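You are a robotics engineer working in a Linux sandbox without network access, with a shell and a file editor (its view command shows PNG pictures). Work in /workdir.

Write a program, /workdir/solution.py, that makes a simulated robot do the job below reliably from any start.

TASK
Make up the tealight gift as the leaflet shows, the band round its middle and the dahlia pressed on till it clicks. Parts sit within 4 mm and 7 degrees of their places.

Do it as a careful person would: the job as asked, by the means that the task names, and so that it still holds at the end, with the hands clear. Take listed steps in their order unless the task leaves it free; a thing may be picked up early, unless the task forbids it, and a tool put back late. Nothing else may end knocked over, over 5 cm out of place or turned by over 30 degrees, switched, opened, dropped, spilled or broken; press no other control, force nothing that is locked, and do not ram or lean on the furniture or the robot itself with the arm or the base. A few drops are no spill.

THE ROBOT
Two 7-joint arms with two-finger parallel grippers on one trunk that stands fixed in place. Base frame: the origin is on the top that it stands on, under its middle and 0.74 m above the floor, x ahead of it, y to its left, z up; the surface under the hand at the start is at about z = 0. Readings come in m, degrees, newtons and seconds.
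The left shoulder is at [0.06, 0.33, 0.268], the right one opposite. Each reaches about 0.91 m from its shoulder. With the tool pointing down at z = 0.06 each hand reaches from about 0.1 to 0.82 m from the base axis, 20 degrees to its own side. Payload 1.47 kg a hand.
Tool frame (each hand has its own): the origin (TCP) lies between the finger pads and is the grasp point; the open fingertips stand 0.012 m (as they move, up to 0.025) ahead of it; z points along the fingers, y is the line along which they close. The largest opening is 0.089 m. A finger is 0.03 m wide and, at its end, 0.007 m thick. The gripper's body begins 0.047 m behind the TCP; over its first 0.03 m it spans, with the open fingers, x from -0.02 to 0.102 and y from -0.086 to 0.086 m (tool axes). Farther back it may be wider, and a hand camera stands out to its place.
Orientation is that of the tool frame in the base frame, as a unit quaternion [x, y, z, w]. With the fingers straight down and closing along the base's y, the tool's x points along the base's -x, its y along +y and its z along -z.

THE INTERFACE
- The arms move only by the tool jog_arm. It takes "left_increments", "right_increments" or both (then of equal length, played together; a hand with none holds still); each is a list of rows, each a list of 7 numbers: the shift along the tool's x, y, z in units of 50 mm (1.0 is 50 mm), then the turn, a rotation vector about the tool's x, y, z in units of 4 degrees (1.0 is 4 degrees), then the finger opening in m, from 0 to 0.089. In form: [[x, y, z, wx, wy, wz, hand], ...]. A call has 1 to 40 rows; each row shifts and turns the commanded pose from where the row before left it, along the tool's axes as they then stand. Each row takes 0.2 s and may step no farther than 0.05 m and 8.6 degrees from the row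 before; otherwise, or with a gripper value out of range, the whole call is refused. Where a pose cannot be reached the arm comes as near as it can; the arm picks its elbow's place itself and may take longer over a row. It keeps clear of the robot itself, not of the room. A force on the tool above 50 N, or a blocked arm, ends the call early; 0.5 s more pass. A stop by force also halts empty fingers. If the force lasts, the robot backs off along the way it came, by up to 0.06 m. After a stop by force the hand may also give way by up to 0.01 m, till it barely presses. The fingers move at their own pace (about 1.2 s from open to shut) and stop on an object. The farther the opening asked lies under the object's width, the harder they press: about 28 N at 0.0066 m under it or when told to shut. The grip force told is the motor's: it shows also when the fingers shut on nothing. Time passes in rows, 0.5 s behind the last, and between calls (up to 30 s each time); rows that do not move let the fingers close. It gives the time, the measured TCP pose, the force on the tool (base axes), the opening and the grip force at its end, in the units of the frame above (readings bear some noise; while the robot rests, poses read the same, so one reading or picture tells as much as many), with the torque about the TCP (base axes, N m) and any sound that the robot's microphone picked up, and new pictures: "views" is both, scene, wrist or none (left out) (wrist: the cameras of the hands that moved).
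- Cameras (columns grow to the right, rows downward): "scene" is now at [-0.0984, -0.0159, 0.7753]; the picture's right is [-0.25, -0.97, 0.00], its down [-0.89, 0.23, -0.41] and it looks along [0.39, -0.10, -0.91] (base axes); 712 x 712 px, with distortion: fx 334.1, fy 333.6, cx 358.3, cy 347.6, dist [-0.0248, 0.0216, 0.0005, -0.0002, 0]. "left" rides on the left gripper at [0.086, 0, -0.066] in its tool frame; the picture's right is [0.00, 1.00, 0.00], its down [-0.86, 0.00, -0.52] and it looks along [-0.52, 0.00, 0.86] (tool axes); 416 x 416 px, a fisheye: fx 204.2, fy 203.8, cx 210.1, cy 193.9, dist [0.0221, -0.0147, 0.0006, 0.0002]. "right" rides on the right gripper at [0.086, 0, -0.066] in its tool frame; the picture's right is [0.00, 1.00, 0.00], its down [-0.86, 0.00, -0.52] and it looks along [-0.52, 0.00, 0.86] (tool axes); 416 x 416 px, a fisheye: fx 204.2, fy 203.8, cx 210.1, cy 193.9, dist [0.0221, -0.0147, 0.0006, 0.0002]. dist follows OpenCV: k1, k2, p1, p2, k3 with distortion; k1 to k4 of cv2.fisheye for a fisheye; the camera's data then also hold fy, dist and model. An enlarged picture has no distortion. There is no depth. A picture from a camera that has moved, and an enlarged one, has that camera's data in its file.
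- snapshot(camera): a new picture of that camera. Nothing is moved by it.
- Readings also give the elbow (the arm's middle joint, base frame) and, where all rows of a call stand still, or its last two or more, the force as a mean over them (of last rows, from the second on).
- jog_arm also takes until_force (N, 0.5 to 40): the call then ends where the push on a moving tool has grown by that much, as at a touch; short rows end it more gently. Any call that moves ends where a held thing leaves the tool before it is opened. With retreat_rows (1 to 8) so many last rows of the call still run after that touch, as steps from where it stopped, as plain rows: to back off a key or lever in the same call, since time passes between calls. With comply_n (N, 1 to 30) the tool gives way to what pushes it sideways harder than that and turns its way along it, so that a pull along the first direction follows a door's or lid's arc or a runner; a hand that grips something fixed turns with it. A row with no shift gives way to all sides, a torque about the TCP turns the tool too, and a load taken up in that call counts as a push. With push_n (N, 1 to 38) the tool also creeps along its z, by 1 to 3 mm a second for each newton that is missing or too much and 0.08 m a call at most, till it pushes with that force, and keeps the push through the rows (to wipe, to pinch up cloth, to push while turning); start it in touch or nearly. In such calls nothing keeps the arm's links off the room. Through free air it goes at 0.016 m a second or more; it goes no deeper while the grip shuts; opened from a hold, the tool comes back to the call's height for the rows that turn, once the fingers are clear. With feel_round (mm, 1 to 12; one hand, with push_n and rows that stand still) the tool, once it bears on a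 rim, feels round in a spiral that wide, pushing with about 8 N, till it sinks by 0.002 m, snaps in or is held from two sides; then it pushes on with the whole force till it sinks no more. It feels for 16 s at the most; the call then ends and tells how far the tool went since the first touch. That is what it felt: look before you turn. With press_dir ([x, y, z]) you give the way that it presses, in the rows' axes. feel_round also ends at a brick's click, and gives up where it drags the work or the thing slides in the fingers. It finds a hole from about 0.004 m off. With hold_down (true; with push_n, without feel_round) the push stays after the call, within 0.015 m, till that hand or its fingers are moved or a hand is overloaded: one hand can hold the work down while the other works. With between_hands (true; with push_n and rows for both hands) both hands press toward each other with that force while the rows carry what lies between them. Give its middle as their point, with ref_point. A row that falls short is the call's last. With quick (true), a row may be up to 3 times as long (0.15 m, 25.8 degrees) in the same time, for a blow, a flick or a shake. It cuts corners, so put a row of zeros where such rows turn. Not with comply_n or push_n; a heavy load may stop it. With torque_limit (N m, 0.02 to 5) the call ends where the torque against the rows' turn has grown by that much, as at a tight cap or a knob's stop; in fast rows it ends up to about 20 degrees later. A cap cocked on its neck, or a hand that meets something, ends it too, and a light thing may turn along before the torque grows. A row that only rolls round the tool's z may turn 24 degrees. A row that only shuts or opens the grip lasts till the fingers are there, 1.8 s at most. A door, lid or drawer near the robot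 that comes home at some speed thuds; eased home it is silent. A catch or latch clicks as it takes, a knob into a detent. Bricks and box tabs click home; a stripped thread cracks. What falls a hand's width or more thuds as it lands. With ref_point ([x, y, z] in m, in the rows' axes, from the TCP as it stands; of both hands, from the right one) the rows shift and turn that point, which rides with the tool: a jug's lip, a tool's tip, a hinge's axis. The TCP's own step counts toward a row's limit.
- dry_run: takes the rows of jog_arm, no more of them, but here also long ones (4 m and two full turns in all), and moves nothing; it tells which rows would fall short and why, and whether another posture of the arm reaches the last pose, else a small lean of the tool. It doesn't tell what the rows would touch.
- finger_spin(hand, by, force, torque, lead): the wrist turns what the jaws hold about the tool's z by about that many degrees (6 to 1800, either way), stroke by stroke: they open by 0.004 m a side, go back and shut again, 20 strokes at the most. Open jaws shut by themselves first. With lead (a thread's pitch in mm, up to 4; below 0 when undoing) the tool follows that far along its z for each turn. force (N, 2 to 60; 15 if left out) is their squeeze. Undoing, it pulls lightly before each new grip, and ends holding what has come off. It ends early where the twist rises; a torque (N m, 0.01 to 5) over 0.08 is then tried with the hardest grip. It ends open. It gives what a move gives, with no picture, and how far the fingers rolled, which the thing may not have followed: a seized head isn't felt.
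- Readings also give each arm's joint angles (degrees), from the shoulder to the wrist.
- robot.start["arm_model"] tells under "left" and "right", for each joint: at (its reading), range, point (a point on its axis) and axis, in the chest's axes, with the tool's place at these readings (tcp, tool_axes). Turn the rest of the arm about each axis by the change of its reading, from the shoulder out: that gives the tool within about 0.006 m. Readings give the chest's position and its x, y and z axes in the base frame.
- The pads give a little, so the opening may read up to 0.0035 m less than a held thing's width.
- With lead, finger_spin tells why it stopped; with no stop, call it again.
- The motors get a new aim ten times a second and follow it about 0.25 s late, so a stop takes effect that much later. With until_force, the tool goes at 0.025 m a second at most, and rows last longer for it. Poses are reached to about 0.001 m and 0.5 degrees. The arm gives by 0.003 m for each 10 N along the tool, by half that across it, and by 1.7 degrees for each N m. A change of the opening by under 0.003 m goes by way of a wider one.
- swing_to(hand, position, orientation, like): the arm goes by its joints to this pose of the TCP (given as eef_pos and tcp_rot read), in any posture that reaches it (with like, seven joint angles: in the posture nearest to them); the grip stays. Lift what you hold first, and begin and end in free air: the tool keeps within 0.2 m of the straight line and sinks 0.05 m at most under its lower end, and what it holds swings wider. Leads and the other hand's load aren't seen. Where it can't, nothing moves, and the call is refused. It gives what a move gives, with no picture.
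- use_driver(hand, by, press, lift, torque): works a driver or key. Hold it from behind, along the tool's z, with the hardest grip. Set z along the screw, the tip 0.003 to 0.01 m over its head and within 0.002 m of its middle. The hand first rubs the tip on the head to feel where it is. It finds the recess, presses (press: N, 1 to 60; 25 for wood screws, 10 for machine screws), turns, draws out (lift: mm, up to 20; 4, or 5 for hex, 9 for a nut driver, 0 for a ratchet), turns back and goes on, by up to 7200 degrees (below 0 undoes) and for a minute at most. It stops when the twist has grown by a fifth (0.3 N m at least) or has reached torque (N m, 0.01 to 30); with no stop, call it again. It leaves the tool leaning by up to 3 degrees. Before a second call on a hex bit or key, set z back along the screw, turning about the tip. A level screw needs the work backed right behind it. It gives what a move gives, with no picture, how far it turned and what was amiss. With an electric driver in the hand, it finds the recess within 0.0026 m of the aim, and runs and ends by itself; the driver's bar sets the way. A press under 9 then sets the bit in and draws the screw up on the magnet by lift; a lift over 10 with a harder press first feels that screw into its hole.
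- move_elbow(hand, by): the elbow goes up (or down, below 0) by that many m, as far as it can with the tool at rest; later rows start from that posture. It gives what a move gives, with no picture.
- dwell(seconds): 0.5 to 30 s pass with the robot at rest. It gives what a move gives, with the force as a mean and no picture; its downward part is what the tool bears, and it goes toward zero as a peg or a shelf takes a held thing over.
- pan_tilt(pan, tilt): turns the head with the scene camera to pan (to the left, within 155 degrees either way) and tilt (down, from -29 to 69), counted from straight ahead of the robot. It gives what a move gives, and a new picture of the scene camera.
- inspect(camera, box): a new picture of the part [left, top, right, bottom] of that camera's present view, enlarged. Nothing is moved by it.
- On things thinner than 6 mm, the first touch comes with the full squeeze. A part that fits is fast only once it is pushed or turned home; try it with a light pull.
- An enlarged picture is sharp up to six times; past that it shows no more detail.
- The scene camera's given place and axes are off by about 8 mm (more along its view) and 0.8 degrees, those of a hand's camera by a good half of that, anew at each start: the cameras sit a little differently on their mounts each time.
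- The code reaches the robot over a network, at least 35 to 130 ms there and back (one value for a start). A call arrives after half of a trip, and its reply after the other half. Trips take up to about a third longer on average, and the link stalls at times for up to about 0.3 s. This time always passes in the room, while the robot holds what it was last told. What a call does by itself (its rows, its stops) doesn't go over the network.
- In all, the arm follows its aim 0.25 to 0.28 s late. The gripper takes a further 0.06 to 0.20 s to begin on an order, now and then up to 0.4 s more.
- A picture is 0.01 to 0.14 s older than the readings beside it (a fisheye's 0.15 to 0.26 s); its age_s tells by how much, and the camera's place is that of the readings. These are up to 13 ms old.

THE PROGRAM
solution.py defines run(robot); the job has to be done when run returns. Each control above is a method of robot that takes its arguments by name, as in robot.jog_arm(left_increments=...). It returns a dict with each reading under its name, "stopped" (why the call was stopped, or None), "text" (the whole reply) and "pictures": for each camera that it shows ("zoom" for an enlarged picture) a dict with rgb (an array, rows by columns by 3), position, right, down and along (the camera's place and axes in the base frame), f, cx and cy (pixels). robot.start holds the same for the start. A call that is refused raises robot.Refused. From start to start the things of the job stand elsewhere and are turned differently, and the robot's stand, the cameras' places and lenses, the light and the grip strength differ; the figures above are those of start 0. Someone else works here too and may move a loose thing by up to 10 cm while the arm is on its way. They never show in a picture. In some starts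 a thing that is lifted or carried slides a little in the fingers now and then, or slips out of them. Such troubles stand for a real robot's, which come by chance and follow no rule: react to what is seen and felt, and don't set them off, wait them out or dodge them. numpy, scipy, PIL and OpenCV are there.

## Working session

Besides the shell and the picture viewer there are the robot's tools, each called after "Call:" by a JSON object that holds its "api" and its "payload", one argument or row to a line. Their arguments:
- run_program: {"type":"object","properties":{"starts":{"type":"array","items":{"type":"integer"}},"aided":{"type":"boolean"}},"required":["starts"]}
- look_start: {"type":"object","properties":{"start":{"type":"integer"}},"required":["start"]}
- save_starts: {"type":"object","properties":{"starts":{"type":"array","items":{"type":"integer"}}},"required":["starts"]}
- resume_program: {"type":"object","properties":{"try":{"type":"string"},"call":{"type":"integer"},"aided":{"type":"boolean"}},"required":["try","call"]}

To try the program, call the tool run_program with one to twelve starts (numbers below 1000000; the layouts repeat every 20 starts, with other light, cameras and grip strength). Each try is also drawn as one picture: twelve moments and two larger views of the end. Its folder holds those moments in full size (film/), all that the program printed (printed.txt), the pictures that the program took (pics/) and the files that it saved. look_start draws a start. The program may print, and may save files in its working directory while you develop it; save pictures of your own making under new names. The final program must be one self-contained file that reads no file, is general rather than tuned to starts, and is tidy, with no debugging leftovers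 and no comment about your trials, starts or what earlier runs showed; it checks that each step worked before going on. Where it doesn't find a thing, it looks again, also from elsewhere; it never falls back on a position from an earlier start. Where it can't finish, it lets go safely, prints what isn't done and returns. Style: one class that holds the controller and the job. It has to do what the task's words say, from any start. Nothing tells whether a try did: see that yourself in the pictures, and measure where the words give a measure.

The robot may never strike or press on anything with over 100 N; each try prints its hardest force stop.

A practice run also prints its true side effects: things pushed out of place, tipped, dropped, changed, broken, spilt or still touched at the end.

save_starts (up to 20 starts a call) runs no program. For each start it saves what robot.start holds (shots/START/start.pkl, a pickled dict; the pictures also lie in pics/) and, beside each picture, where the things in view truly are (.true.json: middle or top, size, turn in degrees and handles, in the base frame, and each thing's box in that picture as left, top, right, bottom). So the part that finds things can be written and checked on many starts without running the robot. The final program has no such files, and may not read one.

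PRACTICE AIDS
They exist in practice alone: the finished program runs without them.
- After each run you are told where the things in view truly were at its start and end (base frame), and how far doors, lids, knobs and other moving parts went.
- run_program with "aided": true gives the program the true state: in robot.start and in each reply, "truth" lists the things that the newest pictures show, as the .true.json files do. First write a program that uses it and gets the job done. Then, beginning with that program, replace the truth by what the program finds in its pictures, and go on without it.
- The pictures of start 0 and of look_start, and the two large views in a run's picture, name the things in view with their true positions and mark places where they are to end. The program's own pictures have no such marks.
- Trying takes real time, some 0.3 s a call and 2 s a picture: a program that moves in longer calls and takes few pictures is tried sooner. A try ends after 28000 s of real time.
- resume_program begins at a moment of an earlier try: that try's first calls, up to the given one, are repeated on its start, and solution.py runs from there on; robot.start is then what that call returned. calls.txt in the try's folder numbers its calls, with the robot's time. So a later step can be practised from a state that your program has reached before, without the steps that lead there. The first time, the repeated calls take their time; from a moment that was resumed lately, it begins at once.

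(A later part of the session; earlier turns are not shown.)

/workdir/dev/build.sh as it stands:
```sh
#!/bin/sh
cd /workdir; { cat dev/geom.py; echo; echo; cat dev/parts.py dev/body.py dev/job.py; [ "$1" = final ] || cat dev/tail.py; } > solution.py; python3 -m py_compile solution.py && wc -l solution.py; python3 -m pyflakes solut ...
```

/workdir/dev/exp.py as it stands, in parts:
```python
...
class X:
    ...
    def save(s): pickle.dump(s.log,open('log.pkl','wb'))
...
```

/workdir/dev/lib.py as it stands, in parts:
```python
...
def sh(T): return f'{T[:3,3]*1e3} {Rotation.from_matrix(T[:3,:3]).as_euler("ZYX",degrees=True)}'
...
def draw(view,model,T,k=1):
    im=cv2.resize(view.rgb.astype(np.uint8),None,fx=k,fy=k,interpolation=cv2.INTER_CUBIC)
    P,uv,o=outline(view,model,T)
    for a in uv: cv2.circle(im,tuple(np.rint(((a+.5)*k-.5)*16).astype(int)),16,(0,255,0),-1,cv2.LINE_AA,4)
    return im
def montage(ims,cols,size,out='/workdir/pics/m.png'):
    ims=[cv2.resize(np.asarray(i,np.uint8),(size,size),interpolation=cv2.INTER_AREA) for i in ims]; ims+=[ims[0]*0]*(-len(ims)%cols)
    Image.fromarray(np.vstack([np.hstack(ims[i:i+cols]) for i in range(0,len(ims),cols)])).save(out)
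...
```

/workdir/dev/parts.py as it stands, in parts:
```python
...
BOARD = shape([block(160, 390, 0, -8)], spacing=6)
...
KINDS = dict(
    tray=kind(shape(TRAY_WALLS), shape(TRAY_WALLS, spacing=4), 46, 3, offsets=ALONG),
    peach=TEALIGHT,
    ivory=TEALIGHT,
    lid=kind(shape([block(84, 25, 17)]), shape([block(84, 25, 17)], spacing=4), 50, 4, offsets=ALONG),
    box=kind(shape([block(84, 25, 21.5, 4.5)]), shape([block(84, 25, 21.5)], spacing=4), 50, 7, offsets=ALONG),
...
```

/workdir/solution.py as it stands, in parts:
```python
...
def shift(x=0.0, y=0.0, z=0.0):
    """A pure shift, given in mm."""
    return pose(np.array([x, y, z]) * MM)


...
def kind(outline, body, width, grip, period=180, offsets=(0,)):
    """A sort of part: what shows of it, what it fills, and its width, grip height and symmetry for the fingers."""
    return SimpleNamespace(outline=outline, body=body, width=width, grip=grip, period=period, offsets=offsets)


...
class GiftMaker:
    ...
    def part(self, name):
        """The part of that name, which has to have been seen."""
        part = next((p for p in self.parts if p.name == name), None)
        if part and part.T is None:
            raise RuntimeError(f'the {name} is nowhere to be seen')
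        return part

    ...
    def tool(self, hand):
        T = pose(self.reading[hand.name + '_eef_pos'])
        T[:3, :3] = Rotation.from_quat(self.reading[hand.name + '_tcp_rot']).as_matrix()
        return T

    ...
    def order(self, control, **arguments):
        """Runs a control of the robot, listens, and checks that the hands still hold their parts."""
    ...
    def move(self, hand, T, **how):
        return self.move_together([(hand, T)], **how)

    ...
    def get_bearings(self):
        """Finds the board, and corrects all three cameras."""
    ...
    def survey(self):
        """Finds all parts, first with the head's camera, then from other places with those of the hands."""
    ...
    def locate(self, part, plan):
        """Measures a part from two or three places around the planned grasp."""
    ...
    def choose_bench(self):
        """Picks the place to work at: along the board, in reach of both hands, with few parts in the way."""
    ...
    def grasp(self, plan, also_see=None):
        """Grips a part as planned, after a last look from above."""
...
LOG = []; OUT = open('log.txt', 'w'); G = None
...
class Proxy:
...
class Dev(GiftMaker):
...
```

View /workdir/runs/020_start20/film.png

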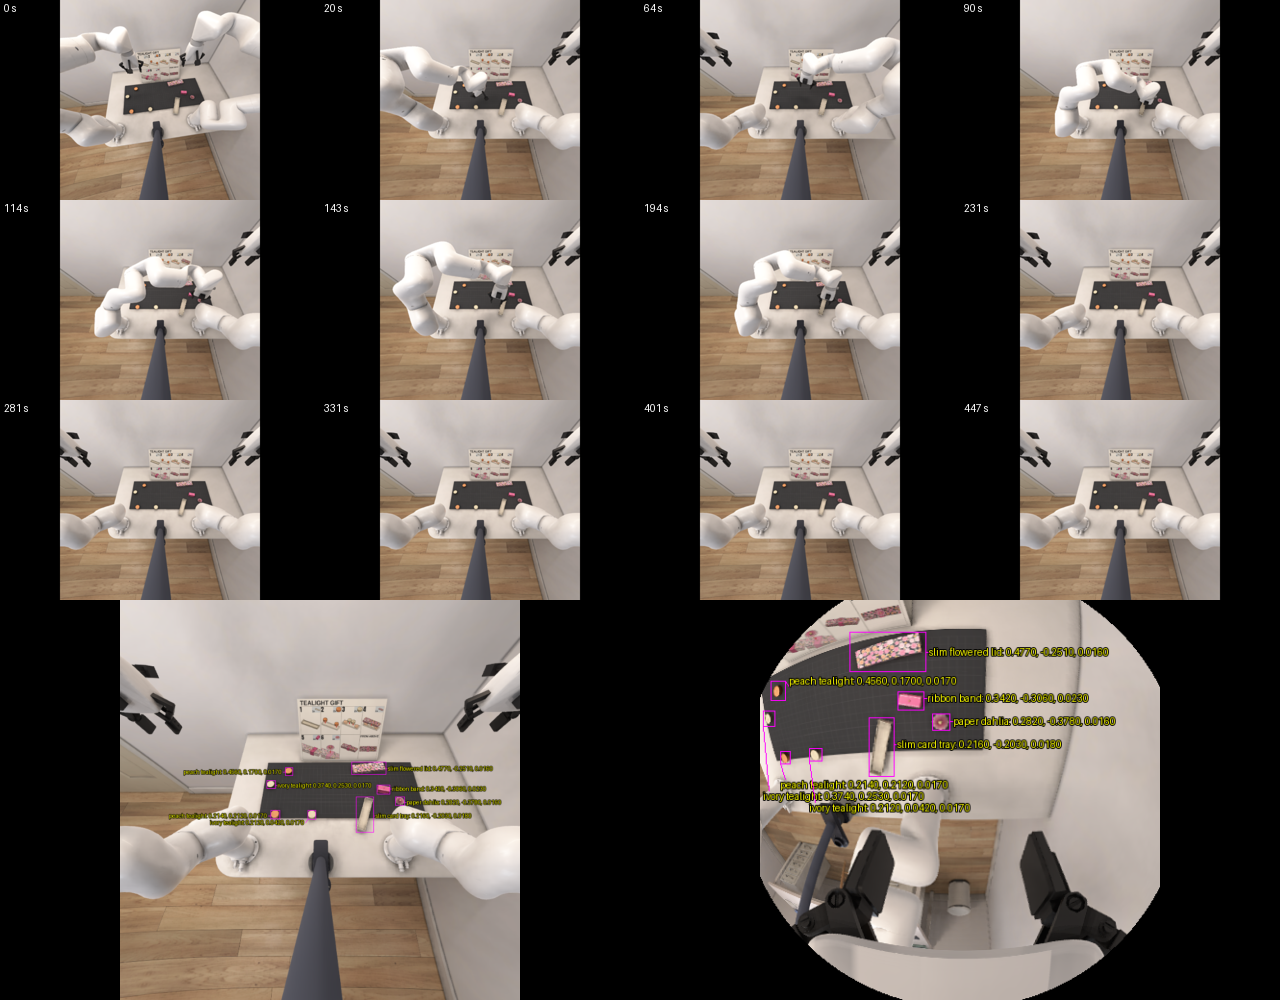

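```bash
cd /workdir; sed -n 58,70p runs/020_start20/calls.txt | cut -c1-400; cat dev/exp.py | head -90; grep -n "grab\|close\|fingers" dev/run*.py | head -30
```

```text
58 83.6 s jog_arm
59 84.7 s dwell
60 84.7 s inspect
61 86.1 s jog_arm
62 87.7 s jog_arm
63 90.0 s jog_arm
64 91.4 s jog_arm
65 93.0 s jog_arm
66 94.1 s jog_arm
67 96.7 s swing_to
68 97.8 s pan_tilt
69 98.0 s inspect
70 98.1 s inspect
import pickle
np.set_printoptions(precision=2,suppress=True,linewidth=170)
def tray_end(s): return np.vstack([corners((s*80.3,s*82),(-23,23),(0,18)),corners((s*80.3,s*81.2),(-21.5,21.5),(20,))])
TRAY=shape([corners((-82,82),(-23,23),(0,11.5)),tray_end(1),tray_end(-1)])
LID=shape([corners((-84,84),(-25,25),(0,17))])
BAND=shape([corners((-13,13),(-27.3,27.3),(0,25.8))],spacing=1.5)
LIGHT=shape([],[ring(19,17)])
KNOB=shape([],[ring(4.3,15)],spacing=1)
HANDS=('left','right'); SIDE={'left':1,'right':-1}
DOWN=pose(pitch=180)
MOUNT=np.array([[0,-0.8558,-0.5173,0.0865],[1,0,0,0],[0,-0.5173,0.8558,-0.0663],[0,0,0,1]])
MOUNT[:3,:3]=Rotation.from_matrix(MOUNT[:3,:3]).as_matrix()
def tool_pose(p,yaw,pitch=0): return pose(p,yaw)@DOWN@pose(pitch=pitch)
def tip(g): return np.interp(g,[25,40,55,70,88.6],[25,24.1,22,18.8,12.4])
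def sh(T): return f'{T[:3,3]*1e3} {Rotation.from_matrix(T[:3,:3]).as_euler("ZYX",degrees=True)}'
FLAT=[5,5,0,0,0,5]
class X:
    def __init__(s,robot):
        s.robot=robot; s.reading=robot.start; s.aim={h:s.tool(h) for h in HANDS}; s.opening={h:min(89,robot.start[h+'_finger_gap']*1e3+.4) for h in HANDS}
        s.fix={h:np.eye(4) for h in HANDS}; s.log=[]; s.truth=robot.start.get('truth'); s.n=0
    def tool(s,h):
        T=pose(s.reading[h+'_eef_pos']); T[:3,:3]=Rotation.from_quat(s.reading[h+'_tcp_rot']).as_matrix(); return T
    def rows(s,goals,step,turn):
        paths={}
        for h,goal in goals.items():
            start=s.aim[h]
            az=lambda T:np.degrees(np.arctan2(T[1,3]-0.33*SIDE[h],T[0,3]-0.06))
            tw=heading(goal@inv(start))
            j7=s.reading[h+'_joint angles'][6]+SIDE[h]*(tw-az(goal)+az(start))
            if abs(j7)>180: tw-=SIDE[h]*np.sign(j7)*360
            paths[h]=(start,goal[:3,3]-start[:3,3],tw,np.radians(difference(pose(yaw=tw)@start,goal)[3:]))
        n=int(max(1,*[np.ceil(max(np.linalg.norm(d)/MM/step,(abs(tw)+np.degrees(np.linalg.norm(w)))/turn)) for _,d,tw,w in paths.values()]))
        out={}
        for h,(start,d,tw,w) in paths.items():
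            P=[shifted(start,np.eye(3),np.array([*d,0,0,np.radians(tw)])*k/n)@motion(np.append([0,0,0],w*k/n)) for k in range(n+1)]
            out[h]=[[*map(float,difference(a,b)/[50,50,50,4,4,4]),s.opening[h]*MM] for a,b in zip(P,P[1:])]
        return out
    def move(s,goals,step=35,turn=8,hold=1,v=False,**kw):
        rows=s.rows(goals,step,turn)
        for h in rows: rows[h]+=[[0,0,0,0,0,0,s.opening[h]*MM]]*hold
        for k in range(0,len(rows[h]),40):
            r=s.reading=s.robot.jog_arm(**{h+'_increments':x[k:k+40] for h,x in rows.items()},**kw); s.n+=1
            if r['stopped']: break
        extra=[l for l in r['text'].split('\n') if not l.startswith(('left_','right_','t:','chest','head')) and 'joints allow' not in l]
        for h,goal in goals.items():
            e=difference(goal,s.tool(h)); bad=np.linalg.norm(e[:3])>4 or np.linalg.norm(e[3:])>1
            s.aim[h]=s.tool(h) if r['stopped'] or bad or 'push_n' in kw or 'comply_n' in kw else goal@motion(0.3*np.append(e[:3]*MM,np.radians(e[3:])))
            if v or bad or extra: print(s.n,h[0],r['t'],s.tool(h)[:3,3]*1e3,'e',e,'F',r[h+'_ft_force'],'g',r[h+'_finger_gap'],r[h+'_gripper_force'],'j',np.round(r[h+'_joint angles']).astype(int),*[x[:250] for x in extra])
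        return r
    def go(s,h,T=None,g=None,**kw):
        if g is not None: s.opening[h]=g
        return s.move({h:s.aim[h] if T is None else T},**kw)
    def settle(s,h,T,tol=0.45,n=6):
        for i in range(n):
            s.go(h,T,hold=0,step=10); e=difference(T,s.tool(h))
            if abs(e[:2]).max()<tol and abs(e[5])<0.25: break
        print('settle',i,e)
    def fingers(s,h):
        g=s.reading[h+'_finger_gap']/MM/2; t=tip(2*g)
        return [planes_of(apply(s.tool(h),MM*np.vstack([corners((-16,16),(k*(g-.5),k*(g+8)),(t+.5,)),corners((-17,17),(k*(g-.5),k*(g+25)),(t-60,))]))) for k in(1,-1)]
    def photo(s,h,points,tag='',blockers=()):
        lens=s.robot.start['pictures'][h] if h in s.robot.start.get('pictures',{}) else dict(f=204.2,cx=210.1,cy=193.9)
        q=apply(inv(s.tool(h)@MOUNT),points); r=np.hypot(q[:,0],q[:,1])+1e-9
        uv=np.clip(q[:,:2]*(lens['f']*np.arctan2(r,q[:,2])/r)[:,None]+[lens['cx'],lens['cy']],0,415)
        half=max(35,np.ptp(uv,axis=0).max()/2+3); half=min(half,207); c=np.clip((uv.min(0)+uv.max(0))/2,half,415-half)
        r=s.robot.inspect(camera=h,box=[int(x) for x in(*(c-half),*(c+half))]); z=r['pictures']['zoom']; s.n+=1
        T=camera_pose(z); T[:3,3]=s.tool(h)[:3,3]-T[:3,:3]@inv(MOUNT)[:3,3]
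        v=make_view(z,T@s.fix[h],s.fingers(h)+list(blockers))
        s.log.append(dict(tag=tag,hand=h,tool=s.tool(h),rgb=z['rgb'],f=v.f,c=v.c,T=v.T,blockers=v.blockers,gap=s.reading[h+'_finger_gap']))
        return v
    def look_from(s,h,target,dist,yaw,pitch):
        T=tool_pose((0,0,0),yaw,pitch); T[:3,3]=target-apply(T@MOUNT,[0,0,dist]); return T
    def calibrate(s,h,twice=False):
        pairs=[]; c=np.array([0.33,0.04*SIDE[h],BOARD_TOP])
        for yaw,pitch in((10,30),(40,-10),(110,15),(170,35),(200,-5)):
            s.go(h,s.look_from(h,c,0.19,yaw*SIDE[h],pitch),hold=2)
            for k in range(1+twice):
                v=s.photo(h,apply(s.tool(h)@MOUNT,corners((-.6,.6),(-.6,.5),(1,))),'grid'); T,n=pose_over_grid(v); pairs.append((v.T,T)); print(n,end=' ')
                if twice and not k: s.reading=s.robot.dwell(seconds=1); s.n+=1
        s.fix[h],res=mount_error(pairs); print(h,difference(np.eye(4),s.fix[h]),abs(res).max().round(2))
    def box(s,T,x,y,z,m=8): return apply(T,corners((-x-m,x+m),(-y-m,y+m),(0,z))*MM)
    def save(s): pickle.dump(s.log,open('log.pkl','wb'))
    def things(s,name):
        return [pose((*t['centre'][:2],t['foot_top_z'][0]),t['yaw']) for t in s.truth if name in t['name']]
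    def park(s,*hands): s.move({h:tool_pose((0.33,0.38*SIDE[h],0.45),20*SIDE[h]) for h in hands})
```

```bash
cd /workdir; cat > dev/t_log.py <<'EOF'
exec(open('/workdir/dev/lib.py').read())
run=glob.glob(f'/workdir/runs/{int(sys.argv[1]):03d}_*')[0]
L=pickle.load(open(run+'/log.pkl','rb'))
def unpack(v): return SimpleNamespace(**{**vars(v),'rgb':cv2.imdecode(v.rgb,1).astype(np.float32)})
if __name__=='__main__':
    ns=[int(a) for a in sys.argv[2:]]
    ims=[]
    for l in L:
        if l['n'] in ns:
            for v in l['views']:
                v=unpack(v); m=BOARD if l['model']=='board' else KINDS[l['model']].outline
                ims.append(draw(v,m,l['T'])); print(len(ims),l['n'],l['tag'],l['model'],sh(l['T']),round(l['q'],2))
    c=min(3,len(ims)) if len(ims)!=4 else 2
    montage(ims,c,1400//c if c>1 else 900)
EOF
python3 dev/t_log.py 20 57 60 78 84
```

```text
1 57 pose tray [ 215.03 -204.88   10.6 ] [160.27  -0.45  -1.3 ] 0.51
2 57 pose tray [ 215.03 -204.88   10.6 ] [160.27  -0.45  -1.3 ] 0.51
3 60 look tray [ 215.24 -204.98   10.6 ] [160.13  -0.46  -1.3 ] 0.76
4 78 pose tray [ 215.88 -202.52    8.  ] [159.96   0.     0.  ] 0.5
5 78 pose tray [ 215.88 -202.52    8.  ] [159.96   0.     0.  ] 0.5
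6 84 look tray [ 216.05 -202.39    8.  ] [159.93   0.     0.  ] 0.56
```

View /workdir/pics/m.png

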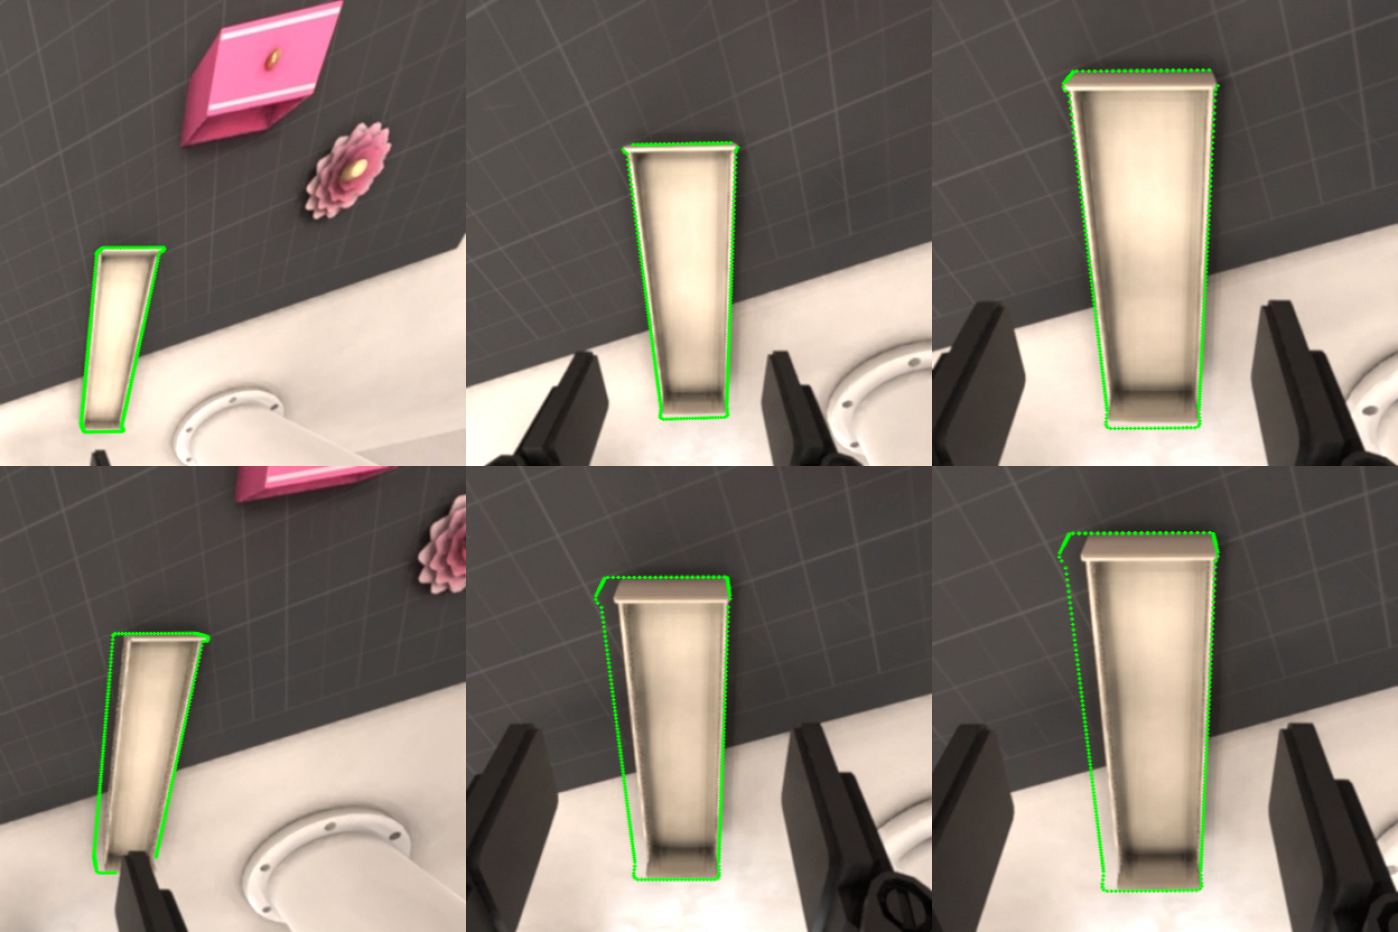

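```bash
cd /workdir; grep -n "g=" dev/run*.py | cut -c1-220 | head -40; grep -h "left_gripper_force\|right_gripper_force" -r runs/0*/printed.txt | head
```

```text
dev/run1.py:11:            x.go(L,T@tool_pose((0,0,0.085),0),g=60,hold=2)
dev/run1.py:14:            x.go(L,T@G,step=15,v=True); x.go(L,g=0,hold=0,v=True)
dev/run1.py:22:            x.go(L,g=55,hold=0,v=True); x.go(L,shift(z=50)@x.aim[L],step=20,hold=2)
dev/run1.py:27:        x.go(L,lid@tool_pose((0,0,0.1),0),g=70,hold=2)
dev/run1.py:30:        x.go(L,lid@G,step=15,v=True); x.go(L,g=0,hold=0,v=True)
dev/run2.py:12:        r=x.reading=robot.swing_to(hand=R,position=list(P[:3,3]),orientation=list(Rotation.from_matrix(P[:3,:3]).as_quat()),like=[10,-30,0,110,0,90,-140]); print(r['text']); x.aim[R]=x.tool(R)
dev/run2.py:15:        x.go(R,band@tool_pose((0,0,0.1),0),g=75,hold=2,v=True)
dev/run2.py:18:        x.go(R,shift(z=30)@band@G,step=15,v=True); x.settle(R,shift(z=30)@band@G); x.go(R,band@G,step=15,v=True); x.go(R,g=0,hold=0,v=True)
dev/run3.py:7:        r=x.reading=robot.swing_to(hand=R,position=list(P[:3,3]),orientation=list(Rotation.from_matrix(P[:3,:3]).as_quat()),like=[10,-30,0,110,0,90,-140]); x.aim[R]=x.tool(R); x.n+=1
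dev/run3.py:11:        x.go(L,g=70,hold=0); x.go(L,shift(z=70)@x.aim[L])
dev/run3.py:16:        x.settle(L,shift(z=25)@box@GB); x.go(L,box@GB,step=10,v=True); x.go(L,g=0,hold=0,v=True)
dev/run3.py:19:        x.go(R,band@tool_pose((0,0,0.1),0),g=75,hold=2,v=True)
dev/run3.py:22:        x.settle(R,shift(z=30)@band@G); x.go(R,band@G,step=15,v=True); x.go(R,g=0,hold=0,v=True)
dev/run4.py:7:        x.go(R,shift(z=50)@x.aim[R],g=75,hold=2)
dev/run4.py:9:        x.go(R,band@tool_pose((0,0,0.1),0),g=75,hold=2,v=True)
dev/run4.py:12:        x.settle(R,shift(z=30)@band@G); x.go(R,band@G,step=15,v=True); x.go(R,g=0,hold=0,v=True)
dev/run5.py:2:    x=X(robot); L,R=HANDS; x.fix=pickle.load(open('/workdir/runs/008_start14/fix.pkl','rb')); x.opening={L:0,R:0}
dev/run6.py:19:    try: x.reading=x.robot.swing_to(hand=h,position=list(T[:3,3]),orientation=list(Rotation.from_matrix(T[:3,:3]).as_quat()),like=posture(h,T))
dev/run6.py:30:        r=robot.pan_tilt(pan=0,tilt=62); note(r); cam=r['pictures']['scene']; x.log.append(dict(tag='full',**cam,truth=r['truth']))
dev/run6.py:34:            r=robot.inspect(camera='scene',box=[int(a) for a in(*(c-half),*(c+half))]); x.log.append(dict(tag='scene',**r['pictures']['zoom']))
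dev/run6.py:55:                    else: x.go(h,G,hold=2,g=70)
dev/run6.py:58:        x.log.append(dict(tag='end',fix=x.fix,things=list(things.values()),after=robot.snapshot(camera='scene')['truth']))
dev/run7.py:19:    try: x.reading=x.robot.swing_to(hand=h,position=list(T[:3,3]),orientation=list(Rotation.from_matrix(T[:3,:3]).as_quat()),like=posture(h,T))
dev/run7.py:30:        swing(x,h,band@tool_pose((0,0,0.16),0)); x.go(h,band@tool_pose((0,0,0.1),0),g=75,hold=2)
dev/run7.py:32:        x.settle(h,shift(z=30)@band@G); x.go(h,band@G,step=15); x.settle(h,band@G); x.go(h,g=0,hold=0,v=True)
dev/run7.py:40:        x.go(L,g=70,hold=0); x.go(L,shift(z=70)@x.aim[L]); rest(x,L)
dev/run7.py:44:        x.go(R,shift(z=-2)@band@G,step=2,until_force=2); x.go(R,g=75,hold=0); rest(x,R)
dev/run7.py:53:        x.settle(R,shift(z=25)@box@GB); x.go(R,box@GB,step=10); x.settle(R,box@GB); x.go(R,g=0,hold=0,v=True)
dev/run8.py:19:    try: x.reading=x.robot.swing_to(hand=h,position=list(T[:3,3]),orientation=list(Rotation.from_matrix(T[:3,:3]).as_quat()),like=posture(h,T))
dev/run8.py:26:    x=X(robot); L,R=HANDS; x.fix=pickle.load(open('/workdir/runs/008_start14/fix.pkl','rb')); x.opening={L:0,R:0}
dev/run8.py:38:        both(box,0,0,1.2,step=2); x.go(R,g=70,hold=0); x.go(R,shift(y=-10,z=60)@x.aim[R]); x.go(L,g=75,hold=0); x.go(L,shift(z=60)@x.aim[L],hold=2); truth(); rest(x,L)
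dev/run8.py:40:        D=shape(loops=[ring(4.3,15,12)],spacing=1)
dev/run8.py:43:        swing(x,R,T@tool_pose((0,0,0.16),0)); x.go(R,T@tool_pose((0,0,0.09),0),g=62,hold=2)
dev/run8.py:45:        x.settle(R,shift(z=20)@T@G); x.go(R,T@G,step=10); x.settle(R,T@G); x.go(R,g=0,hold=0,v=True)
dev/run9.py:19:    try: x.reading=x.robot.swing_to(hand=h,position=list(T[:3,3]),orientation=list(Rotation.from_matrix(T[:3,:3]).as_quat()),like=posture(h,T))
dev/run9.py:26:    x=X(robot); L,R=HANDS; x.fix=pickle.load(open('/workdir/runs/008_start14/fix.pkl','rb')); x.opening={L:75,R:0}
{'stopped': None, 'text': 't: 0.0\nleft_eef_pos: [0.4467, 0.1215, 0.2551]\nleft_tcp_rot: [0.0, 1.0, 0.0, 0.0]\nleft_ft_force: [0.0, -0.2, -0.2]\nleft_ft_torque: [-0.01, 0.0, -0.01]\nleft_finger_gap: 0.0886\nleft_gripper_force: 0.0\nleft_joint angles: [29.4, -6.7, -1.0, 119.8, -0.1, 66.9, -151.5]\nleft_elbow: [0.0751, 0.3226, 0.5682]\nright_eef_pos: [0.4482, -0.2573, 0.2595]\nright_tcp_rot: [0.0, 1.0, 0.0, 0.0]\nright_ft_force: [-0.1, -0.4, -0.7]\nright_ft_torque: [-0.01, 0.02, 0.0]\nright_finger_gap: 0.0887\nright_gripper_force: 0.1\nright_joint angles: [77.0, -30.7, -55.7, 126.4, -26.1, 73.8, -146.9]\nright_elbow: [0.0754, -0.4601, 0.5341]\nchest position: [0.0, 0.0, 0.2681]\nchest axes: [[1.0, 0.0004, 0.0], [-0.0004, 1.0, 0.0], [0.0, 0.0, 1.0]]\nhead pan, tilt: [-14.4, 66.1]', 't': 0.0, 'left_eef_pos': [0.4467, 0.1215, 0.2551], 'left_tcp_rot': [0.0, 1.0, 0.0, 0.0], 'left_ft_force': [0.0, -0.2, -0.2], 'left_ft_torque': [-0.01, 0.0, -0.01], 'left_finger_gap': 0.0886, 'left_gripper_force': 0.0, 'left_joint angles': [29.4, -6.7, -1.0, 119.8, -0.1, 66.9, -151.5], 'left_elbow': [0.0751, 0.3226, 0.5682], 'right_eef_pos': [0.4482, -0.2573, 0.2595], 'right_tcp_rot': [0.0, 1.0, 0.0, 0.0], 'right_ft_force': [-0.1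, -0.4, -0.7], 'right_ft_torque': [-0.01, 0.02, 0.0], 'right_finger_gap': 0.0887, 'right_gripper_force': 0.1, 'right_joint angles': [77.0, -30.7, -55.7, 126.4, -26.1, 73.8, -146.9], 'right_elbow': [0.0754, -0.4601, 0.5341], 'chest position': [0.0, 0.0, 0.2681], 'chest axes': [[1.0, 0.0004, 0.0], [-0.0004, 1.0, 0.0], [0.0, 0.0, 1.0]], 'head pan, tilt': [-14.4, 66.1], 'truth': [{'name': 'slim card tray', 'centre': [0.215, -0.205, 0.018], 'size': [0.164, 0.046, 0.02], 'yaw': -20.0, 'tilt': 0, 'foot_top_z': [0.008, 0.028]}, {'name': 'peach tealight', 'centre': [0.214, 0.212, 0.017], 'size': [0.038, 0.038, 0.017], 'yaw': 100.0, 'tilt': 0, 'foot_top_z': [0.008, 0.025]}, {'name': 'ivory tealight', 'centre': [0.374, 0.253, 0.017], 'size': [0.038, 0.038, 0.017], 'yaw': 179.0, 'tilt': 0, 'foot_top_z': [0.008, 0.025]}, {'name': 'ivory tealight', 'centre': [0.212, 0.042, 0.017], 'size': [0.038, 0.038, 0.017], 'yaw': -32.0, 'tilt': 0, 'foot_top_z': [0.008, 0.025]}, {'name': 'peach tealight', 'centre': [0.456, 0.17, 0.017], 'size': [0.038, 0.038, 0.017], 'yaw': 54.0, 'tilt': 0, 'foot_top_z': [0.008, 0.025]}, {'name': 'slim flowered lid', 'centre': [0.477, -0.251, 0.016], 'size': [0.168, 0.05, 0.017], 'yaw': 97.0, 'tilt': 0, 'foot_top_z': [0.008, 0.025]}, {'name': 'ribbon band', 'centre': [0.342, -0.306, 0.023], 'size': [0.026, 0.055, 0.03], 'yaw': 168.0, 'tilt': 0, 'foot_top_z': [0.008, 0.038]}, {'name': 'paper dahlia', 'centre': [0.282, -0.378, 0.016], 'size': [0.041, 0.041, 0.016], 'yaw': 177.0, 'tilt': 0, 'foot_top_z': [0.008, 0.024]}, {'name': 'leaflet', 'centre': [0.634, -0.1, 0.133], 'size': [0.42, 0.193, 0.265], 'yaw': -90.0, 'tilt': 0, 'foot_top_z': [0.0, 0.265]}, {'name': 'black project board', 'centre': [0.361, -0.1, 0.004], 'size': [0.78, 0.32, 0.008], 'yaw': -90.0, 'tilt':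 0, 'foot_top_z': [0.0, 0.008]}], 'pictures': ['scene', 'right', 'left'], 'arm_model': {'left': {'at': [29.41, -6.71, -1.01, 119.81, -0.13, 66.9, -151.52], 'range': [[-175.0, 175.0], [-116.0, 118.0], [-175.0, 175.0], [-3.0, 181.0], [-175.0, 175.0], [-95.0, 178.0], [-175.0, 175.0]], 'point': [[0.06, 0.33, 0.0], [0.06, 0.33, 0.0], [0.0302, 0.3468, 0.291], [0.076, 0.322, 0.2972], [0.3798, 0.1575, 0.234], [0.3798, 0.1575, 0.234], [0.4466, 0.1213, 0.137]], 'axis': [[0.0, 0.0, -1.0], [0.4911, 0.8711, 0.0], [0.1018, -0.0574, -0.9932], [0.4758, 0.8795, -0.0021], [-0.8086, 0.4384, 0.3924], [0.4766, 0.8791, 0.0], [0.0, -0.0001, 1.0]], 'slides': [False, False, False, False, False, False, False], 'tcp': [0.4466, 0.1213, -0.0128], 'tool_axes': [[-1.0, -0.0004, 0.0], [-0.0004, 1.0, 0.0001], [0.0, 0.0001, -1.0]]}, 'right': {'at': [76.96, -30.69, -55.73, 126.42, -26.06, 73.78, -146.89], 'range': [[-175.0, 175.0], [-116.0, 118.0], [-175.0, 175.0], [-3.0, 181.0], [-175.0, 175.0], [-95.0, 178.0], [-175.0, 175.0]], 'point': [[0.06, -0.33, 0.0], [0.06, -0.33, 0.0], [0.0263, -0.4757, 0.252], [0.0743, -0.4607, 0.2671], [0.3846, -0.2989, 0.2383], [0.3846, -0.2989, 0.2383], [0.4482, -0.2573, 0.1413]], 'axis': [[0.0, 0.0, 1.0], [-0.9742, 0.2256, 0.0], [-0.1151, -0.4972, 0.86], [-0.3882, 0.8194, 0.4218], [0.8042, 0.5247, -0.2793], [-0.5465, 0.8375, 0.0], [0.0, 0.0, -1.0]], 'slides': [False, False, False, False, False, False, False], 'tcp': [0.4482, -0.2573, -0.0085], 'tool_axes': [[-1.0, -0.0003, 0.0], [-0.0003, 1.0, 0.0], [0.0, 0.0, -1.0]]}}}
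left_gripper_force: 0.0
right_gripper_force: 0.0
['stopped', 'text', 't', 'left_eef_pos', 'left_tcp_rot', 'left_ft_force', 'left_ft_torque', 'left_finger_gap', 'left_gripper_force', 'left_joint angles', 'left_elbow', 'right_eef_pos', 'right_tcp_rot', 'right_ft_force', 'right_ft_torque', 'right_finger_gap', 'right_gripper_force', 'right_joint angles', 'right_elbow', "right joints allow a turn about the tool's z of", 'chest position', 'chest axes', 'head pan, tilt', 'truth', 'pictures']
left_gripper_force: 25.2
right_gripper_force: 0.1
```

```bash
cd /workdir; cat > dev/x_grip.py <<'EOF'

class Done(Exception): pass
def run(robot):
    global G
    G = Dev(Proxy(robot))
    G.get_bearings(); G.survey(); G.choose_bench()
    sf = G.set_fingers
    def sweep(hand, opening):
        if opening: return sf(hand, opening)
        w = cur.kind.width
        for d in (-1, 0, 0.5, 1, 1.5, 2, 2.5, 3, 3.5, 4, 5, 6)[:12 if cur.name != 'tray' else 12]:
            sf(hand, w + 8); sf(hand, w - d); r = G.reading; t = r['text']
            G.order('dwell', seconds=0.5); r2 = G.reading
            print(cur.name, hand.name[0], d, round(r[hand.name + '_finger_gap'] * 1e3, 1), r[hand.name + '_gripper_force'], round(r2[hand.name + '_finger_gap'] * 1e3, 1), r2[hand.name + '_gripper_force'], 'CRACK' * ('crack' in t + r2['text']), file=OUT)
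            if 'crack' in t + r2['text']: break
        sf(hand, w + 10); G.move(hand, shift(z=60) @ G.tool(hand)); raise Done
    G.set_fingers = sweep
    for name in ('tray', 'lid', 'band', 'dahlia', 'peach'):
        cur = G.part(name)
        try:
            plan = G.plan(cur); G.locate(cur, plan); G.grasp(G.plan(cur))
        except Done: pass
        except RuntimeError as e: print(e)
    pickle.dump(LOG, open('log.pkl', 'wb')); OUT.close()
EOF
dev/build.sh; cat dev/x_grip.py >> solution.py
```

```text
1506 solution.py
```

Call:
{"api": "run_program", "payload": {
  "starts": [20,37]
}}

```text
start 20: the program ran to its end; ended at 323 s after 273 calls; force stops 0; side effects: none; picture: runs/021_start20/film.png
truly, at the start (base frame, m): slim card tray middle [0.215, -0.205, 0.018], turned -20.0 degrees; peach tealight middle [0.214, 0.212, 0.017], turned 100.0 degrees; ivory tealight middle [0.374, 0.253, 0.017], turned 179.0 degrees; ivory tealight middle [0.212, 0.042, 0.017], turned -32.0 degrees; peach tealight middle [0.456, 0.17, 0.017], turned 54.0 degrees; slim flowered lid middle [0.477, -0.251, 0.016], turned 97.0 degrees; ribbon band middle [0.342, -0.306, 0.023], turned 168.0 degrees; paper dahlia middle [0.282, -0.378, 0.016], turned 177.0 degrees; leaflet middle [0.634, -0.1, 0.133], turned -90.0 degrees; black project board middle [0.361, -0.1, 0.004], turned -90.0 degrees
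truly, at the end (base frame, m): slim card tray middle [0.215, -0.205, 0.018], turned -20.0 degrees; peach tealight middle [0.214, 0.212, 0.017], turned 101.0 degrees; ivory tealight middle [0.374, 0.253, 0.017], turned 179.0 degrees; ivory tealight middle [0.212, 0.042, 0.017], turned -32.0 degrees; peach tealight middle [0.456, 0.17, 0.017], turned 54.0 degrees; slim flowered lid middle [0.476, -0.251, 0.016], turned 97.0 degrees; ribbon band middle [0.342, -0.306, 0.023], turned 168.0 degrees; paper dahlia middle [0.283, -0.379, 0.016], turned 177.0 degrees; black project board middle [0.361, -0.1, 0.004], turned -90.0 degrees
the tray is not where it was

start 37: the program ran to its end; ended at 322 s after 271 calls; force stops 0; side effects: none; picture: runs/021_start37/film.png
truly, at the start (base frame, m): slim card tray middle [0.24, -0.198, 0.018], turned -113.0 degrees; peach tealight middle [0.385, 0.34, 0.017], turned 167.0 degrees; ivory tealight middle [0.207, -0.02, 0.017], turned -22.0 degrees; ivory tealight middle [0.318, 0.085, 0.017], turned 113.0 degrees; peach tealight middle [0.473, 0.135, 0.017], turned -52.0 degrees; slim flowered lid middle [0.452, -0.031, 0.016], turned 127.0 degrees; ribbon band middle [0.168, 0.089, 0.013], turned 165.0 degrees; paper dahlia middle [0.351, -0.217, 0.016], turned 16.0 degrees; leaflet middle [0.634, 0.0, 0.133], turned -90.0 degrees; black project board middle [0.361, 0.0, 0.004], turned -90.0 degrees
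truly, at the end (base frame, m): slim card tray middle [0.24, -0.198, 0.018], turned -113.0 degrees; peach tealight middle [0.385, 0.34, 0.017], turned 167.0 degrees; ivory tealight middle [0.207, -0.02, 0.017], turned -22.0 degrees; ivory tealight middle [0.318, 0.085, 0.017], turned 113.0 degrees; peach tealight middle [0.472, 0.135, 0.017], turned -53.0 degrees; slim flowered lid middle [0.451, -0.031, 0.016], turned 127.0 degrees; ribbon band middle [0.168, 0.089, 0.013], turned -15.0 degrees; paper dahlia middle [0.312, -0.254, 0.016], turned 15.0 degrees; black project board middle [0.361, 0.0, 0.004], turned -90.0 degrees; leaflet middle [0.634, 0.0, 0.133], turned -90.0 degrees
the tray is not where it was
```

```bash
cd /workdir; tail -n +15 runs/021_start20/log.txt; tail -n +15 runs/021_start37/log.txt
```

```text
[50 66s]  plan tray 0 0.1s l c3 o64 lean0 off-0 j7 53
[57 78s]   pose tray 2 [ 214.4 -206.     8. ] y160.7 t0.0 0.42 moved 5.6
[60 83s]   pose tray 3 [ 214.6 -205.2    8. ] y160.1 t0.0 0.47 moved 5.4
[60 83s] TROUBLE in locate the tray is not where it was
[60 83s]  plan lid 0 0.1s r c8 o68 lean0 off-0 j7 -85
[69 96s]   pose lid 2 [ 477.2 -251.1    8. ] y97.1 t0.0 0.92 moved 1.3
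[69 96s]  plan lid 0 0.1s r c6 o68 lean0 off-0 j7 -86
[70 96s]   look lid [-0.1 -0.  -0. ] 0.9
lid r -1 51.4 0.0 51.4 0.0 
lid r 0 50.2 0.0 50.2 0.4 
lid r 0.5 50.1 2.0 50.1 2.6 
lid r 1 50.1 2.5 50.1 2.7 
lid r 1.5 50.0 10.7 50.0 5.4 
lid r 2 50.2 5.7 50.2 5.5 
lid r 2.5 49.8 5.5 49.8 5.4 
lid r 3 50.1 8.1 50.1 8.3 
lid r 3.5 49.7 10.7 49.7 10.4 
lid r 4 49.8 13.6 49.8 13.4 
lid r 5 50.0 15.7 50.0 16.2 
lid r 6 49.9 16.5 49.9 16.0 
[113 145s]  plan band 0 0.1s r c1 o73 lean0 off-0 j7 16
[121 153s]   pose band 2 [ 341.9 -306.     8. ] y167.6 t0.0 1.0 moved 4.6
[121 153s]  plan band 0 0.0s r c4 o73 lean0 off-0 j7 17
[124 156s]   look band [ 0.2 -0.1 -0.1] 1.0
band r -1 54.9 0.1 54.9 0.0 
band r 0 54.4 0.4 54.4 0.6 
band r 0.5 54.5 0.1 54.5 0.3 
band r 1 54.2 2.7 54.2 2.2 
band r 1.5 54.4 3.6 54.4 3.2 
band r 2 54.4 5.0 54.4 4.9 
band r 2.5 54.4 5.3 54.4 5.2 
band r 3 54.3 8.2 54.3 8.0 
band r 3.5 54.5 10.4 54.5 10.7 
band r 4 54.7 10.6 54.7 11.0 
band r 5 54.5 16.2 54.5 16.4 
band r 6 54.4 16.3 54.4 16.4 
[169 206s]  plan dahlia 0 0.1s r c27 o58 lean10 off-1 j7 -13
[175 211s]   pose dahlia 2 [ 282.1 -378.     8. ] y-2.8 t0.0 0.84 moved 4.5
[175 211s]  plan dahlia 0 0.0s r c29 o58 lean10 off-1 j7 -9
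[178 214s]   look dahlia [ 0.1  0.  -0.2] 0.85
dahlia r -1 40.7 0.3 40.7 0.2 
dahlia r 0 41.0 1.9 41.0 2.0 
dahlia r 0.5 40.6 3.0 40.6 2.7 
dahlia r 1 40.8 5.1 40.8 5.5 
dahlia r 1.5 40.9 5.6 40.9 5.7 
dahlia r 2 40.9 8.0 40.9 7.7 
dahlia r 2.5 41.2 10.6 41.2 10.5 
dahlia r 3 40.6 10.7 40.6 10.5 
dahlia r 3.5 41.2 13.8 41.2 13.4 
dahlia r 4 41.0 13.7 41.0 12.9 
dahlia r 5 40.6 15.9 40.6 16.6 
dahlia r 6 40.6 22.1 40.6 21.9 
[220 262s]  plan peach 0 0.2s r c4 o56 lean0 off-0 j7 74
[228 270s]   pose peach 2 [214.1 212.    8. ] y0.0 t0.0 0.98 moved 2.8
[228 270s]  plan peach 0 0.2s r c4 o56 lean0 off-0 j7 74
[231 273s]   look peach [-0.1  0.2  0. ] 0.99
peach r -1 39.5 0.1 39.5 0.0 
peach r 0 37.6 0.2 37.6 0.1 
peach r 0.5 37.3 0.2 37.3 0.9 
peach r 1 37.3 0.2 37.3 0.1 
peach r 1.5 37.4 1.8 37.4 2.0 
peach r 2 37.1 5.1 37.1 5.3 
peach r 2.5 37.0 5.9 37.0 5.7 
peach r 3 37.1 5.3 37.1 5.7 
peach r 3.5 37.1 7.6 37.1 8.4 
peach r 4 37.3 10.8 37.3 10.4 
peach r 5 37.3 13.9 37.3 13.8 
peach r 6 37.0 16.5 37.0 16.3 
[50 66s]  plan tray 0 0.1s l c11 o64 lean0 off25 j7 -47
[57 79s]   pose tray 2 [ 240.1 -197.8    8. ] y67.2 t0.0 0.68 moved 4.5
[57 79s]  plan tray 0 0.1s l c17 o64 lean0 off25 j7 -43
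[60 82s]   look tray [0.8 0.  0.1] 0.33
[60 82s] TROUBLE in confirm the tray is not where it was
[60 82s]  plan lid 0 0.1s r c4 o68 lean0 off-0 j7 -88
[69 93s]   pose lid 2 [451.9 -31.3   8. ] y127.4 t0.0 0.62 moved 2.3
[69 93s]  plan lid 0 0.1s r c5 o68 lean0 off-0 j7 -90
[70 93s]   look lid [-0.2  0.   0. ] 0.84
lid r -1 50.8 0.0 50.8 0.1 
lid r 0 50.1 0.2 50.1 0.2 
lid r 0.5 50.2 2.1 50.2 1.9 
lid r 1 50.1 2.2 50.1 2.4 
lid r 1.5 49.8 3.1 49.8 3.1 
lid r 2 50.1 5.6 50.1 5.0 
lid r 2.5 50.1 5.7 50.1 5.6 
lid r 3 50.1 7.6 50.1 8.0 
lid r 3.5 50.2 8.3 50.2 7.9 
lid r 4 49.7 10.5 49.7 10.6 
lid r 5 50.1 13.6 50.1 13.5 
lid r 6 50.1 16.0 50.1 15.6 
[112 140s]  plan band 0 0.0s r c4 o73 lean0 off-0 j7 89
[120 150s]   pose band 2 [170.3  88.2  -0. ] y165.5 t0.0 0.95 moved 2.2
[120 150s]  plan band 0 0.0s r c4 o73 lean0 off-0 j7 90
[123 152s]   look band [ 0.2  0.  -0.1] 0.98
band r -1 55.1 0.1 55.1 0.1 
band r 0 54.8 1.0 54.8 1.0 
band r 0.5 55.0 2.3 55.0 2.0 
band r 1 54.4 3.1 54.4 2.2 
band r 1.5 54.4 2.5 54.4 2.5 
band r 2 54.5 4.6 54.5 4.9 
band r 2.5 54.3 4.7 54.3 5.6 
band r 3 54.4 7.5 54.4 7.6 
band r 3.5 54.4 8.1 54.4 8.3 
band r 4 54.4 10.8 54.4 9.8 
band r 5 54.3 12.9 54.3 13.5 
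band r 6 54.2 15.6 54.2 15.0 
[166 200s]  plan dahlia 0 0.1s l c0 o58 lean0 off-0 j7 2
[175 212s]   pose dahlia 2 [ 350.9 -217.2    8. ] y15.6 t0.0 0.92 moved 4.2
[175 212s]  plan dahlia 0 0.0s r c0 o58 lean0 off-0 j7 6
[181 220s]   look dahlia [-0.1  0.1 -0.1] 0.87
dahlia r -1 40.9 0.0 40.9 0.0 
dahlia r 0 39.8 0.0 39.8 0.1 
dahlia r 0.5 39.3 0.0 39.3 0.1 
dahlia r 1 38.8 0.0 38.8 0.1 
dahlia r 1.5 39.3 0.0 39.3 0.0 
dahlia r 2 37.7 0.2 37.7 0.2 
dahlia r 2.5 37.4 0.1 37.4 0.0 
dahlia r 3 36.7 0.1 36.7 0.1 
dahlia r 3.5 36.8 0.1 36.8 0.0 
dahlia r 4 35.6 0.1 35.6 0.1 
dahlia r 5 34.9 0.1 34.9 0.0 
dahlia r 6 33.6 0.1 33.6 0.1 
[222 267s]  plan peach 0 0.2s r c2 o56 lean0 off-0 j7 -42
[230 275s]   pose peach 2 [473.1 135.    8. ] y0.0 t0.0 0.99 moved 1.5
[230 275s]  plan peach 0 0.2s r c2 o56 lean0 off-0 j7 -42
[231 275s]   look peach [0.1 0.1 0. ] 0.99
peach r -1 39.0 0.1 39.0 0.1 
peach r 0 37.8 0.4 37.8 0.4 
peach r 0.5 37.7 0.1 37.7 0.0 
peach r 1 37.7 1.5 37.7 1.6 
peach r 1.5 37.5 2.6 37.5 2.2 
peach r 2 37.5 4.8 37.5 4.8 
peach r 2.5 37.7 5.2 37.7 5.7 
peach r 3 37.4 5.3 37.4 5.3 
peach r 3.5 37.5 7.3 37.5 7.7 
peach r 4 37.6 8.1 37.6 8.1 
peach r 5 37.7 10.7 37.7 10.4 
peach r 6 37.7 13.0 37.7 12.7 
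```

```bash
cd /workdir; sed -i 's|^run=glob.*|run=glob.glob(f"/workdir/runs/*{sys.argv[1]}")[-1] if "_" in sys.argv[1] else glob.glob(f"/workdir/runs/{int(sys.argv[1]):03d}_*")[0]|' dev/t_log.py; python3 dev/t_log.py 21_start20 60; cp pics/m.png pics/m1.png; python3 dev/t_log.py 21_start37 57 60; python3 -c "
from PIL import Image
import numpy as np
Image.fromarray(np.vstack([np.array(Image.open('/workdir/pics/m1.png')),np.array(Image.open('/workdir/pics/m.png'))])).save('/workdir/pics/m.png')"
```

```text
1 60 pose tray [ 214.64 -205.22    8.  ] [160.12   0.     0.  ] 0.47
2 60 pose tray [ 214.64 -205.22    8.  ] [160.12   0.     0.  ] 0.47
3 60 pose tray [ 214.64 -205.22    8.  ] [160.12   0.     0.  ] 0.47
1 57 pose tray [ 240.08 -197.77    8.  ] [67.2 -0.   0. ] 0.68
2 57 pose tray [ 240.08 -197.77    8.  ] [67.2 -0.   0. ] 0.68
3 60 look tray [ 240.4 -197.     8. ] [67.29 -0.   -0.  ] 0.33
```

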